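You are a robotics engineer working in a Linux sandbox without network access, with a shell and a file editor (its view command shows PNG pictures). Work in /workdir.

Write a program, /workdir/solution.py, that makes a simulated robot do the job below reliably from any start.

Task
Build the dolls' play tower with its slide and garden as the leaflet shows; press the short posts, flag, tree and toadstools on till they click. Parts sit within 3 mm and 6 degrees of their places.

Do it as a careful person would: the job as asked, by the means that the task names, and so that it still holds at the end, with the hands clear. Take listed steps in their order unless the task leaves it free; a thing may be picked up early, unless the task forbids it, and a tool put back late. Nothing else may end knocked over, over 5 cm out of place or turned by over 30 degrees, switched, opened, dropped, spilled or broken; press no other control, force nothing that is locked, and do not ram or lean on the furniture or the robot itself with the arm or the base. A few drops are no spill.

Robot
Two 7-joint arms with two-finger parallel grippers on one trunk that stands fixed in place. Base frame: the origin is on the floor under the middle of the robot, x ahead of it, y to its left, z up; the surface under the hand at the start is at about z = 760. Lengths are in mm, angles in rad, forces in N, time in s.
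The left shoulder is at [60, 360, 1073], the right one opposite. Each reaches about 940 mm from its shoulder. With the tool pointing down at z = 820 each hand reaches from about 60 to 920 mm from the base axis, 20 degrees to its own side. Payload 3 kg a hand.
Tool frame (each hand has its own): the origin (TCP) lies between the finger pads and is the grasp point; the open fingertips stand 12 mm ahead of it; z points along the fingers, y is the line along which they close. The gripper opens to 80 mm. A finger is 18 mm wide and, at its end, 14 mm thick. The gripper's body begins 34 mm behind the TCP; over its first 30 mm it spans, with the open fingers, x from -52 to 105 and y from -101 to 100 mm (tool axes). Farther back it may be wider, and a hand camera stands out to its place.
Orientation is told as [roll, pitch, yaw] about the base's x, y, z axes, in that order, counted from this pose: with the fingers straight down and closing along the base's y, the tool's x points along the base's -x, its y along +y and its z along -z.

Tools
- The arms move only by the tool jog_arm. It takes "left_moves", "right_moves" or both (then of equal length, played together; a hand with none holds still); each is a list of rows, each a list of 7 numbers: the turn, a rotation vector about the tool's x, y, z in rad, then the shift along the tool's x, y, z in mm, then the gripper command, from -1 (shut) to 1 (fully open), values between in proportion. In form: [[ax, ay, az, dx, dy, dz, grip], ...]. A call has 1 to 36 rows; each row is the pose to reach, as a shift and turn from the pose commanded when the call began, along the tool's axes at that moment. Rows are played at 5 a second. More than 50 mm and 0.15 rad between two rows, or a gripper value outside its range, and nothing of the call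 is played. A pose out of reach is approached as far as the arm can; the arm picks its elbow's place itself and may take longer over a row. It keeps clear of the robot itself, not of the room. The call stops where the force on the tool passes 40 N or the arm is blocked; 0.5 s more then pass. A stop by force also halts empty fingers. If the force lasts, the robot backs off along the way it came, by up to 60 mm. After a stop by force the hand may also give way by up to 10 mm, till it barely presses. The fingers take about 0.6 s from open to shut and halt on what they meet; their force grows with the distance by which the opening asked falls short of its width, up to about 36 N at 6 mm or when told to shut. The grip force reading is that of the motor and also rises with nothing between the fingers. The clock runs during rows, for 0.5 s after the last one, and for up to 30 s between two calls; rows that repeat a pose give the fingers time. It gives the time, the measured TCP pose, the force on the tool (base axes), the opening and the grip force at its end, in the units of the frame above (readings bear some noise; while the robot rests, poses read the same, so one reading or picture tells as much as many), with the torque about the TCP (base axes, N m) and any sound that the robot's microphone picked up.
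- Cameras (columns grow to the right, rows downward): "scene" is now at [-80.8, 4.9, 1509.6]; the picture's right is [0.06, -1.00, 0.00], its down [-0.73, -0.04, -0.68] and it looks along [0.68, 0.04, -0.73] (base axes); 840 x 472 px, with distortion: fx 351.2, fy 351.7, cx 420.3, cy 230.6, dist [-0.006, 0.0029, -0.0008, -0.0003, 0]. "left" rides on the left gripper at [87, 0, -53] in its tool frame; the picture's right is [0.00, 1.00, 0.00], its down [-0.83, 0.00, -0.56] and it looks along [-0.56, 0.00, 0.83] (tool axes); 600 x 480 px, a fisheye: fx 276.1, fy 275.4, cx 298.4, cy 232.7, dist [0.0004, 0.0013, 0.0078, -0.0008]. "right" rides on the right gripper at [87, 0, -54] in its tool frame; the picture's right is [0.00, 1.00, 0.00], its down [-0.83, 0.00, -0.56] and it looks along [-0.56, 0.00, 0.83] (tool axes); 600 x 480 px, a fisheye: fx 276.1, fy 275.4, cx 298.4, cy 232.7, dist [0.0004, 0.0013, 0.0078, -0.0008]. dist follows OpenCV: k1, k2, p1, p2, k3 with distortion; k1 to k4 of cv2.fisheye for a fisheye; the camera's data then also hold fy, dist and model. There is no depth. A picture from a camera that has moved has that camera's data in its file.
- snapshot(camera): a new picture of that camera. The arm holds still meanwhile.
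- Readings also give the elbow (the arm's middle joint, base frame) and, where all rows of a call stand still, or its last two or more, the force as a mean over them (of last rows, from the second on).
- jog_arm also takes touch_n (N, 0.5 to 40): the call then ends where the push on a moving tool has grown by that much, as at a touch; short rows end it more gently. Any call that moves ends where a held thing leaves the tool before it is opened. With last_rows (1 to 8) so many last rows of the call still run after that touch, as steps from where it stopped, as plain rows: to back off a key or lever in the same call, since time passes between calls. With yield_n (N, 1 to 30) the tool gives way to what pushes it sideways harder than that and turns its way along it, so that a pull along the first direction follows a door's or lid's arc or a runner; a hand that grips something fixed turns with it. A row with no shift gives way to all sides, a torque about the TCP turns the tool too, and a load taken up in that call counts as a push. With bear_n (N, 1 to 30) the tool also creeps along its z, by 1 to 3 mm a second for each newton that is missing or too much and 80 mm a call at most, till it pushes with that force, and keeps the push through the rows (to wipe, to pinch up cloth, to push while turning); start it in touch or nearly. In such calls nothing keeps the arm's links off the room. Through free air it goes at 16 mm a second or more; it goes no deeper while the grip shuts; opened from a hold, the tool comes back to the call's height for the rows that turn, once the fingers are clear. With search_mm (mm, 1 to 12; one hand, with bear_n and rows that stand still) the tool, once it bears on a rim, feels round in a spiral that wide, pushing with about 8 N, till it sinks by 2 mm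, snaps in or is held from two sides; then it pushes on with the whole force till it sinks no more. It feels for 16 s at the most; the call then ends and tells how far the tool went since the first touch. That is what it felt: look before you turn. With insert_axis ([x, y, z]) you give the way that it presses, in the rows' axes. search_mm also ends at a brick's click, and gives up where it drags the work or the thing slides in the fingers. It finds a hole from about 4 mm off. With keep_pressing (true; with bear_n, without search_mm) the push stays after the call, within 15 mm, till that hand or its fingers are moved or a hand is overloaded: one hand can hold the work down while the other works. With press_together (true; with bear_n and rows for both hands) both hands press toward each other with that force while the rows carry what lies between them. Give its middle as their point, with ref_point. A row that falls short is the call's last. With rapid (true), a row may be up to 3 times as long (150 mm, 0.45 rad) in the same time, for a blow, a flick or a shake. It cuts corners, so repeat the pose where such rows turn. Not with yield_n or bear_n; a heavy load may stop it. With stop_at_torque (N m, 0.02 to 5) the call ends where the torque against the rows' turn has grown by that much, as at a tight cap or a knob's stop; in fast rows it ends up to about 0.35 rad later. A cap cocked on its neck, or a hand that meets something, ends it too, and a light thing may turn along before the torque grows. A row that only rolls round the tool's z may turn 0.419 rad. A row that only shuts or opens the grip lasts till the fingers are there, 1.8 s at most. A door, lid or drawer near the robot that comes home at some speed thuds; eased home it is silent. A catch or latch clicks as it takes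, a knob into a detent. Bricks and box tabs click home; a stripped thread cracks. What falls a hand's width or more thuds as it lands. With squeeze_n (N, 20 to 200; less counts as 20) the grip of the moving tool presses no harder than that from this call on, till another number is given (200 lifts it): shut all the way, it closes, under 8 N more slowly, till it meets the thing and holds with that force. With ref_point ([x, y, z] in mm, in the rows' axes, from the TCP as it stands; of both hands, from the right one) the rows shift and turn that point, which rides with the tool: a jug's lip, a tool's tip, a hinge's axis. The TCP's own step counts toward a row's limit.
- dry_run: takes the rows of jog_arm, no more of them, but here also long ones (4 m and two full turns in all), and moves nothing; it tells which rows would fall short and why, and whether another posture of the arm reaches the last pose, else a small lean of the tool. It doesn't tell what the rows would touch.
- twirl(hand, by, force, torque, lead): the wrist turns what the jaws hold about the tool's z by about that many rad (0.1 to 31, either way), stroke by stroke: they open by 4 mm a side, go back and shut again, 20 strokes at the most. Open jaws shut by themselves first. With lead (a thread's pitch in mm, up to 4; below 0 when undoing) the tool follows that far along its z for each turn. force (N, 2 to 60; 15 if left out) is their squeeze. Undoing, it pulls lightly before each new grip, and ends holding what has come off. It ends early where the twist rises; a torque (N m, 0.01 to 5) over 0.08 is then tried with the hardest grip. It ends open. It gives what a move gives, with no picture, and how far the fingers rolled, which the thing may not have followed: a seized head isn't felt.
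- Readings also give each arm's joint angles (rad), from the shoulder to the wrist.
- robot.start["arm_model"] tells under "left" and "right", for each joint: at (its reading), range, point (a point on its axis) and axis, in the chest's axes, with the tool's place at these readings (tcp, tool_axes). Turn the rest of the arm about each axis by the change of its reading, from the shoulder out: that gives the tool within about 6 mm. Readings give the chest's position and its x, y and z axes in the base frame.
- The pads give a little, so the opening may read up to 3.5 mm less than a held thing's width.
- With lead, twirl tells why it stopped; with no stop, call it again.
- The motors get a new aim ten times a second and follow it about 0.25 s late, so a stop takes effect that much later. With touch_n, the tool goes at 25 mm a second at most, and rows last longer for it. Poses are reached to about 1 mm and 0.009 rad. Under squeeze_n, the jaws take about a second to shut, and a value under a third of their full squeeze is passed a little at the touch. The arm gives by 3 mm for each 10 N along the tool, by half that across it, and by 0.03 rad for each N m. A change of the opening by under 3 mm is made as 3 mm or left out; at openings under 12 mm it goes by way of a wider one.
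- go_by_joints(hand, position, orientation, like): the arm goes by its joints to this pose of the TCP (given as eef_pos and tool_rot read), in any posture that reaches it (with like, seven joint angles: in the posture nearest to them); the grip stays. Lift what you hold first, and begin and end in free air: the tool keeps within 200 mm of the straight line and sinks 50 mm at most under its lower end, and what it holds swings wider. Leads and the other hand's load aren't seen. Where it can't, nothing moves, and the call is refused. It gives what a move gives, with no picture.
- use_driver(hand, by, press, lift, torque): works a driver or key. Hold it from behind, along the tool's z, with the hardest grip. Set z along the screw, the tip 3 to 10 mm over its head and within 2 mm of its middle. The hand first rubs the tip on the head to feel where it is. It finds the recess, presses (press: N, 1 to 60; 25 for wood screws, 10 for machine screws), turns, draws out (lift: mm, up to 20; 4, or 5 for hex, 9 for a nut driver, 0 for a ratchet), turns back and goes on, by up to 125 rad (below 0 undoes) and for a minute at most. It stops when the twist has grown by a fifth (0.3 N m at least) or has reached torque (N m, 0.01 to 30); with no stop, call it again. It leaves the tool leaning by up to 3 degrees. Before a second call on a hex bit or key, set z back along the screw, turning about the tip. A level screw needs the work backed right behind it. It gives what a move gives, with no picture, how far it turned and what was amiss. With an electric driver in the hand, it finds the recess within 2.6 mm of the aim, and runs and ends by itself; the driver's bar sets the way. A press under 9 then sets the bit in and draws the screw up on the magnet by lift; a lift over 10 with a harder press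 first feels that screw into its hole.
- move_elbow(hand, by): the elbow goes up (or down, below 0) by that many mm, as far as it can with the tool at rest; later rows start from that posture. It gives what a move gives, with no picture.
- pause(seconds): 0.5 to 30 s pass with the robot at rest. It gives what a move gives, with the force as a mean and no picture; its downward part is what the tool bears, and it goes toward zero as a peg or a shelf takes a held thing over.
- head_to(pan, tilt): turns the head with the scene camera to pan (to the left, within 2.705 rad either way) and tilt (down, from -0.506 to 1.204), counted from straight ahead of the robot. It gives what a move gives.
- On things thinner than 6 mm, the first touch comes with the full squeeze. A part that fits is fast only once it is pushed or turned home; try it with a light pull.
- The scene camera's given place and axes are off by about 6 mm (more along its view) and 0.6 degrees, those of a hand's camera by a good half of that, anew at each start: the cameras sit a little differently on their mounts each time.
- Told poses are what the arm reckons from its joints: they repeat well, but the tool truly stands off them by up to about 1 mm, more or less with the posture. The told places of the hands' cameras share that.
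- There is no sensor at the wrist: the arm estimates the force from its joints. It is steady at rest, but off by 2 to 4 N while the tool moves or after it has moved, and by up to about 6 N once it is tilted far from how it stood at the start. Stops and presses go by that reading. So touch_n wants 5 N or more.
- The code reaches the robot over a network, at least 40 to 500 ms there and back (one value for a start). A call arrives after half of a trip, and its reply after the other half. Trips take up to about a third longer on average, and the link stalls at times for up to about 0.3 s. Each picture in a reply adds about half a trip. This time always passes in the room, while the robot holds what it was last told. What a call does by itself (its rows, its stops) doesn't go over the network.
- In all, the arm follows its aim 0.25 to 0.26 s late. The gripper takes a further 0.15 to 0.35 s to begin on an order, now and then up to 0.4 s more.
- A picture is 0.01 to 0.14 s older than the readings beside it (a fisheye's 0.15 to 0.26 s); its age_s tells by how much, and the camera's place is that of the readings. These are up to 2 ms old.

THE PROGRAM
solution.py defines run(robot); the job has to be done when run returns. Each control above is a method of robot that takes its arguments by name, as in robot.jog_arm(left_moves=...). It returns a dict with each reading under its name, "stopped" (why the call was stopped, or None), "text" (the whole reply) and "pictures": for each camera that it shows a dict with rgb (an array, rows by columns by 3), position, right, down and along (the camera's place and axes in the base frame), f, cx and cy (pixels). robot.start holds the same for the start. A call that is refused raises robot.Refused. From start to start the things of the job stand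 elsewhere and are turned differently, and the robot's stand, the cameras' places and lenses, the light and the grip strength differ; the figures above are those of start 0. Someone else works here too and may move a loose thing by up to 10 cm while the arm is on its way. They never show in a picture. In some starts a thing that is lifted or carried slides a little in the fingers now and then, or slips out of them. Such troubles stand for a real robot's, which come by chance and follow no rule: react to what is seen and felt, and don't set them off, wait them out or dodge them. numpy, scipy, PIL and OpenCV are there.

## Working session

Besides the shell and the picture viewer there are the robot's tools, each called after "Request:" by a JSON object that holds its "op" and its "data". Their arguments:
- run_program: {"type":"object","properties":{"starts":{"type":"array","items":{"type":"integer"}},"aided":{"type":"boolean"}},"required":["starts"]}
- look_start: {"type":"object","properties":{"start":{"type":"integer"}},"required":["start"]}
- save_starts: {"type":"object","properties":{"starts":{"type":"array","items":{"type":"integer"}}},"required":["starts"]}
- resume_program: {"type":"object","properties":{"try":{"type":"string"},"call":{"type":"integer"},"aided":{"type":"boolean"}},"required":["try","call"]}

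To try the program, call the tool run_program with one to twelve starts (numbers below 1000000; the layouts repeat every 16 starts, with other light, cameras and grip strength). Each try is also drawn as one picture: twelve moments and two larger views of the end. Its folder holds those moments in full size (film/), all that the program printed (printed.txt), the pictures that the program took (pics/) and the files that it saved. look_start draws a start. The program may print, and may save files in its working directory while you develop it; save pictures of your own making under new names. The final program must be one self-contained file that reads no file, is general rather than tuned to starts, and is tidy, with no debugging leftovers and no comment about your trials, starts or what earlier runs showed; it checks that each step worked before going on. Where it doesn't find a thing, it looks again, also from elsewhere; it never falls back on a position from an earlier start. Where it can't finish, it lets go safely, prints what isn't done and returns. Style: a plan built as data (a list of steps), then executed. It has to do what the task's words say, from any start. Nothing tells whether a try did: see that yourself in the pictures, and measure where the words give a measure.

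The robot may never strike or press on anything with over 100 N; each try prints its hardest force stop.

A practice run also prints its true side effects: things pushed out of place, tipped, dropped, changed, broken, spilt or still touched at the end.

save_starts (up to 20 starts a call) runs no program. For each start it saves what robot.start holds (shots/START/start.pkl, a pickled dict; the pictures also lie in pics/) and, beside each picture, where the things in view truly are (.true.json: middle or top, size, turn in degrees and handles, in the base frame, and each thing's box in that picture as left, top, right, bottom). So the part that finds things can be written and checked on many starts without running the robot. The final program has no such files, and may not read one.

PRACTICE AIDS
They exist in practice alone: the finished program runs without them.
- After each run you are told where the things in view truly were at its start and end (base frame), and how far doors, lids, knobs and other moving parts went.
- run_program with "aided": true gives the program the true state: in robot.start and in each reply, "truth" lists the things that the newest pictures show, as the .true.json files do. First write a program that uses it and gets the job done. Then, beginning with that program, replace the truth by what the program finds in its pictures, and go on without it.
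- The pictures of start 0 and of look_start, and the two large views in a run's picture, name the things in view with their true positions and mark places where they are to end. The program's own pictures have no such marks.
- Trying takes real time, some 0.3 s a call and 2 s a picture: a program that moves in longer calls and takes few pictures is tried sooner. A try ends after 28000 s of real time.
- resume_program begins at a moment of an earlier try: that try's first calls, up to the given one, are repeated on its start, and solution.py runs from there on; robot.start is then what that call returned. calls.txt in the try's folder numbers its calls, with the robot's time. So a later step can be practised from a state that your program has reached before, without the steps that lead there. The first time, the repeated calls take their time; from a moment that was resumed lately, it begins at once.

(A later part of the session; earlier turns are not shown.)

View /workdir/pics/v.png

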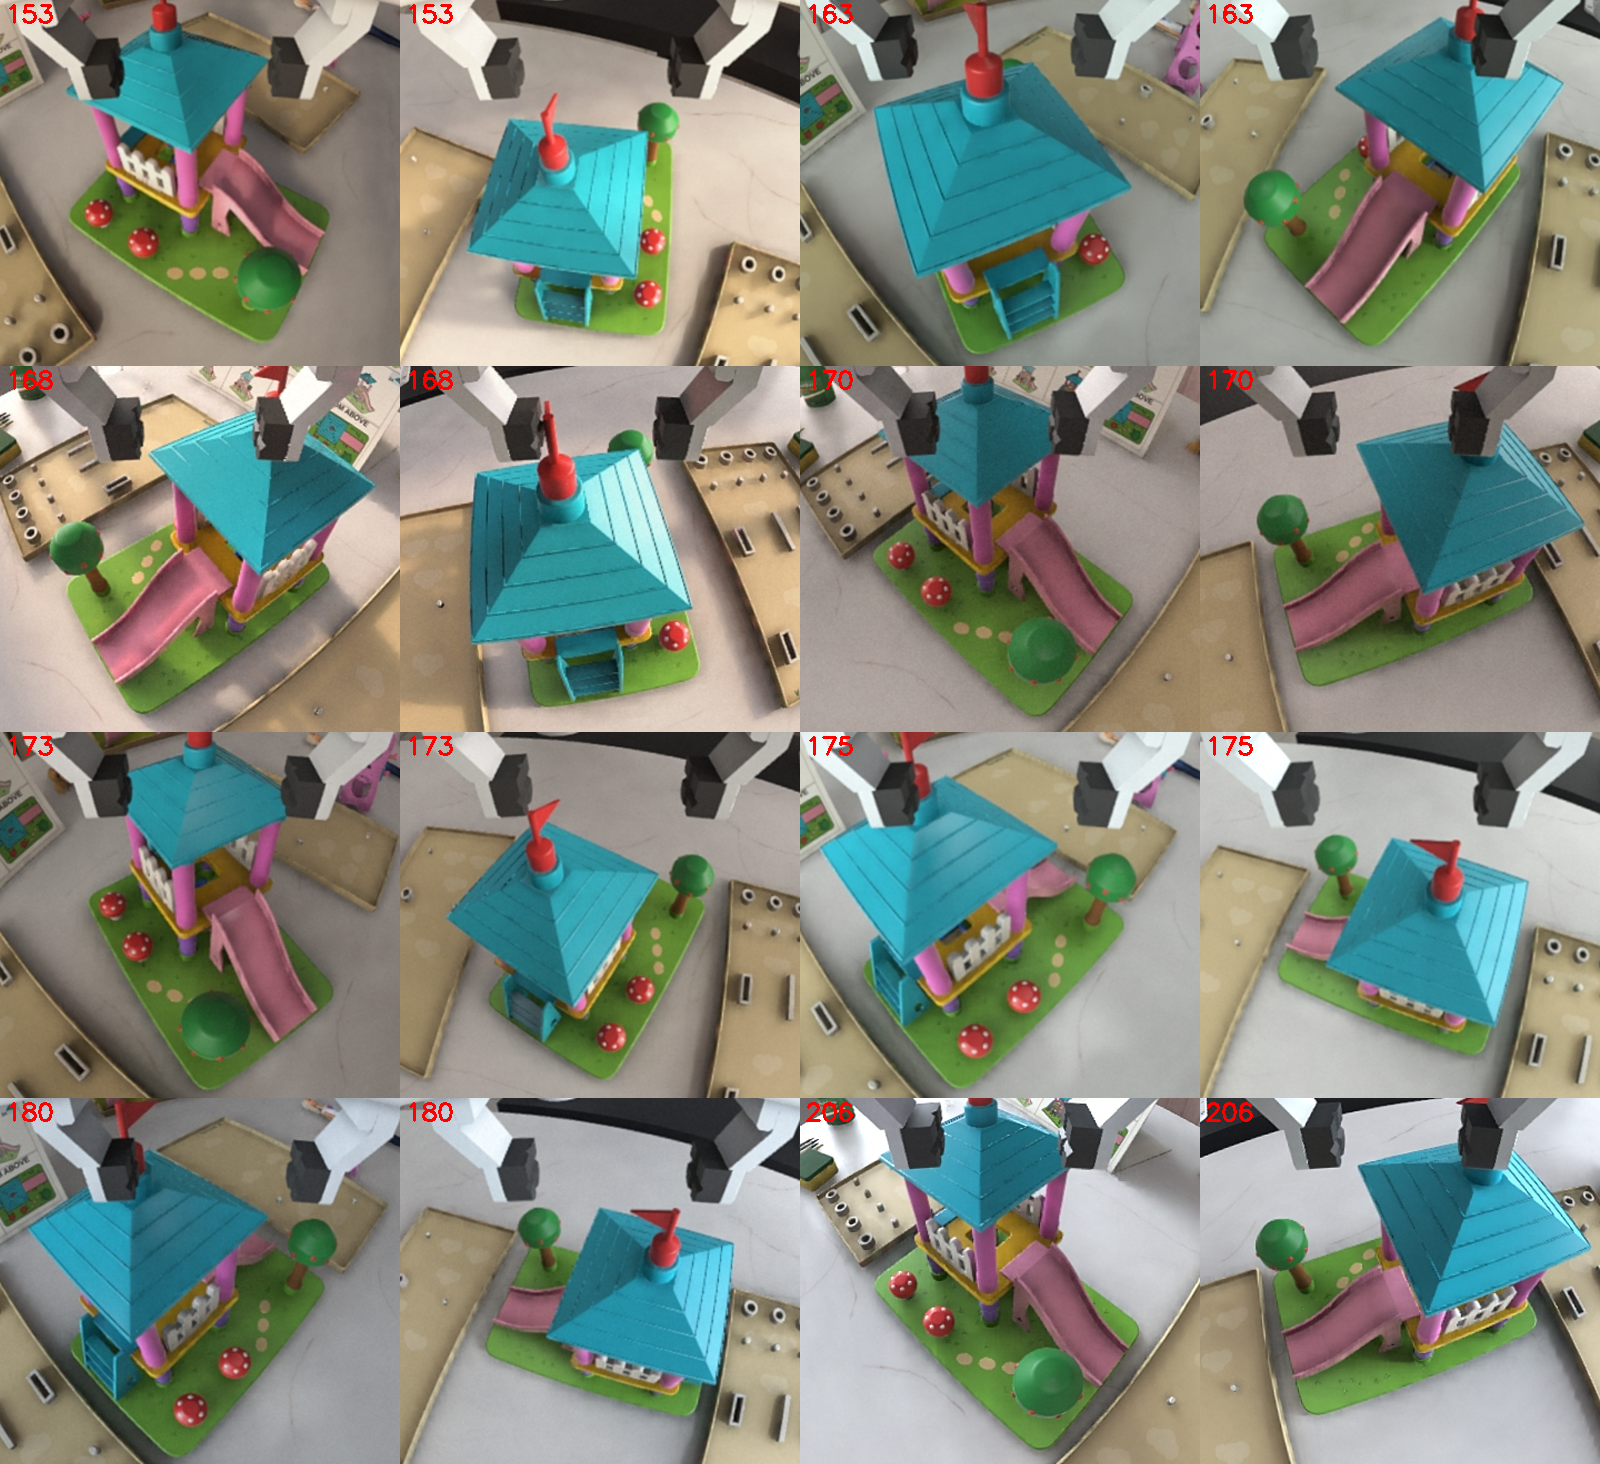

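View /workdir/runs/077_start170/film.png

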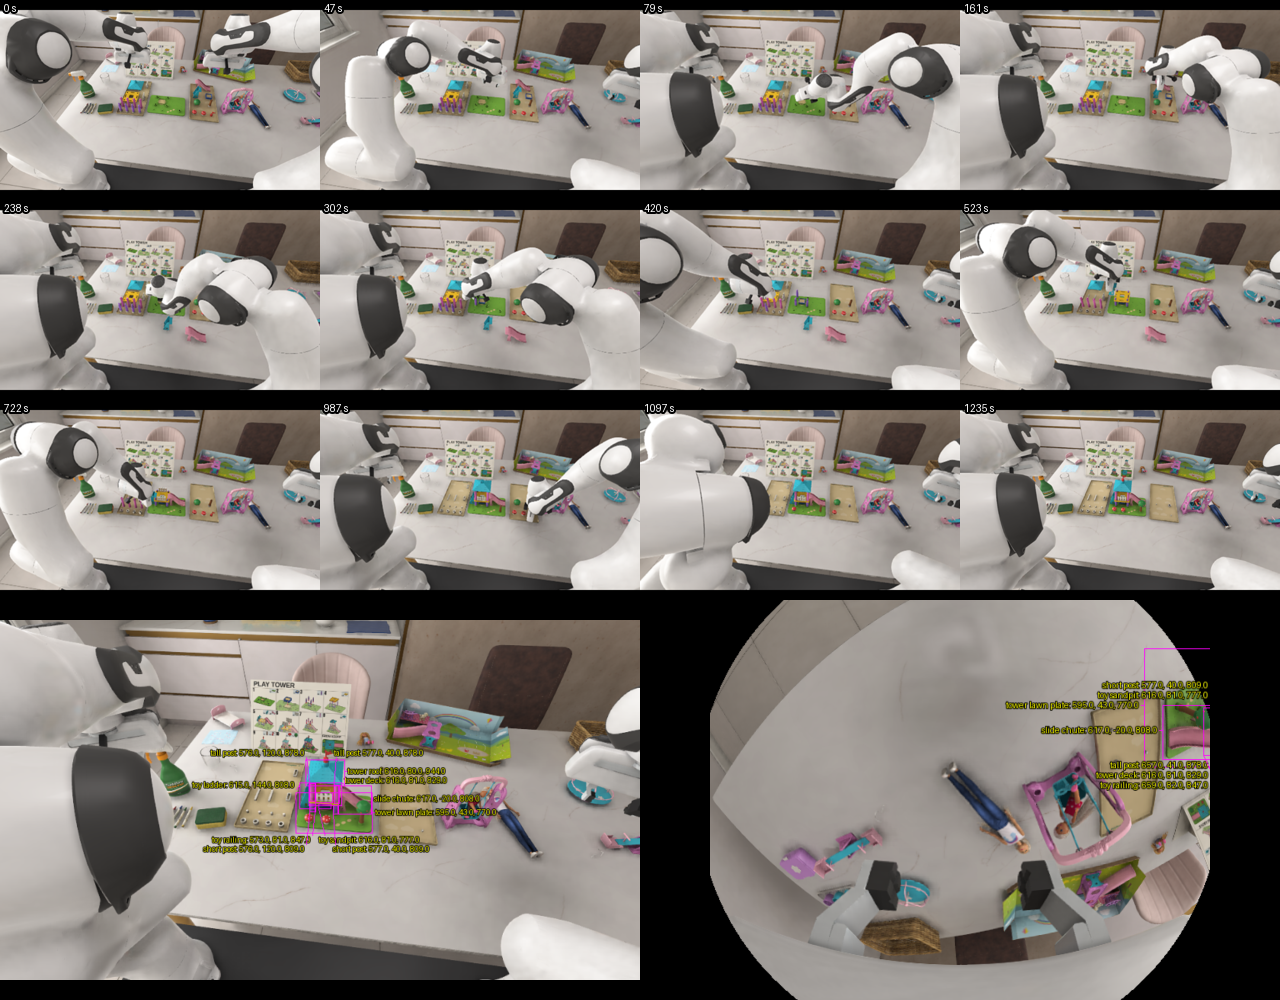

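```bash
cd /workdir; python - <<'EOF'
import glob,cv2,numpy as np
ims=[]
for d in ('076_start149','076_start171','076_start172','076_start162','077_start163','077_start168'):
    fs=sorted(glob.glob(f'runs/{d}/pics/*.png')+glob.glob(f'runs/{d}/pics/*.jpg'),key=lambda f:int(f.split('/')[-1].split('_')[0]))[-4:]
    for f in (fs[0],fs[2]):
        im=cv2.resize(np.ascontiguousarray(cv2.imread(f)[::-1,::-1][90:420,120:480]),(400,366),interpolation=cv2.INTER_CUBIC)
        cv2.putText(im,d.split('start')[1],(5,22),0,.8,(0,0,255),2); ims.append(im)
cv2.imwrite('pics/v2.png',np.vstack([np.hstack(ims[i:i+4]) for i in range(0,len(ims),4)]))
EOF
md5sum solution.py; python -m py_compile solution.py && echo compiles; grep -nE "trace|# dev|open\(|pickle|json|truth|imwrite|TODO|start [0-9]+" solution.py; grep -nE "^(import|from) " solution.py; grep -n "print(" solution.py; head -20 solution.py
```

```text
a18e053d28bf18f46d5847a30f8dd016  solution.py
compiles
1:import math
2:from collections.abc import Callable
3:from contextlib import suppress
4:from copy import copy
5:from dataclasses import dataclass, field, replace
6:from functools import cache, cached_property, lru_cache
7:from itertools import combinations, compress, islice, product
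9:import cv2
10:import numpy as np
11:from scipy import ndimage
12:from scipy.spatial import ConvexHull, cKDTree
13:from scipy.spatial.transform import Rotation
1945:                print(f"survey: {trouble}")
2573:                print(f"{step.name}: {trouble}")
2623:        print(f"Stopped: {trouble}")
2629:    print(f"Not done: {', '.join(undone)}" if undone else "The play tower is built.")
import math
from collections.abc import Callable
from contextlib import suppress
from copy import copy
from dataclasses import dataclass, field, replace
from functools import cache, cached_property, lru_cache
from itertools import combinations, compress, islice, product

import cv2
import numpy as np
from scipy import ndimage
from scipy.spatial import ConvexHull, cKDTree
from scipy.spatial.transform import Rotation

# ---------------------------------------------------------------------------
# Poses (4 x 4 matrices, mm)
# ---------------------------------------------------------------------------

UP = np.array([0.0, 0.0, 1.0])
DEG = math.pi / 180
```

View /workdir/pics/v2.png

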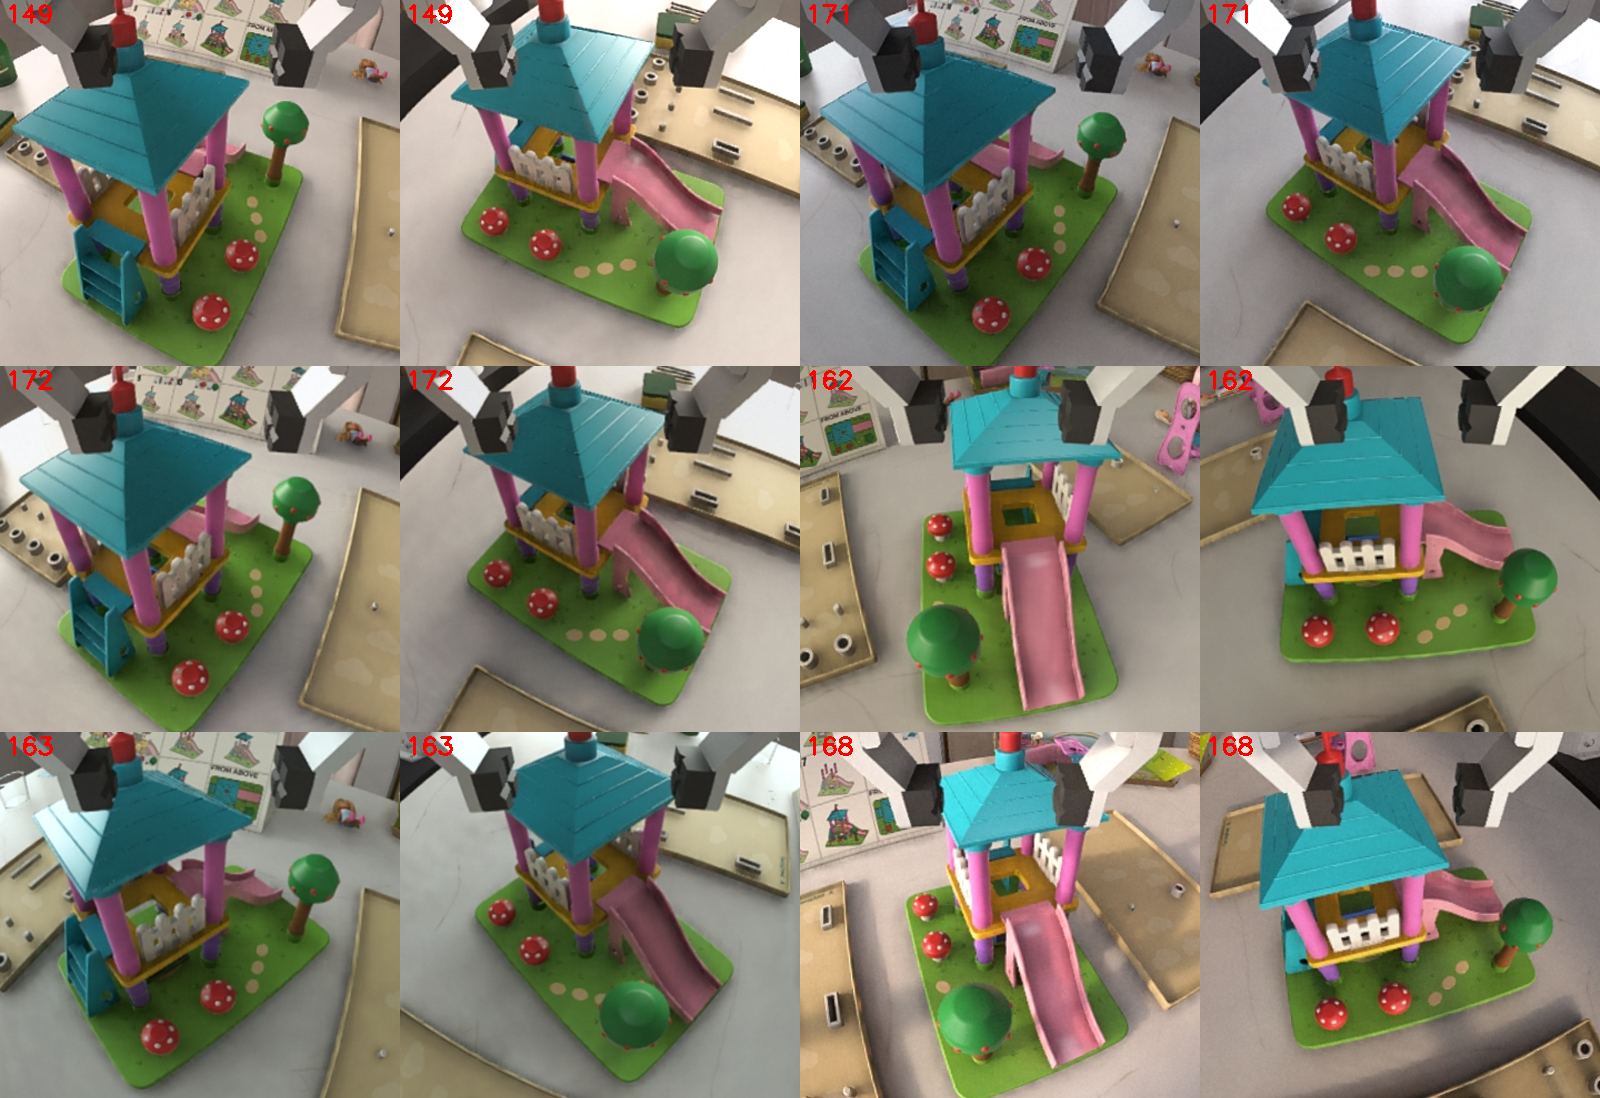

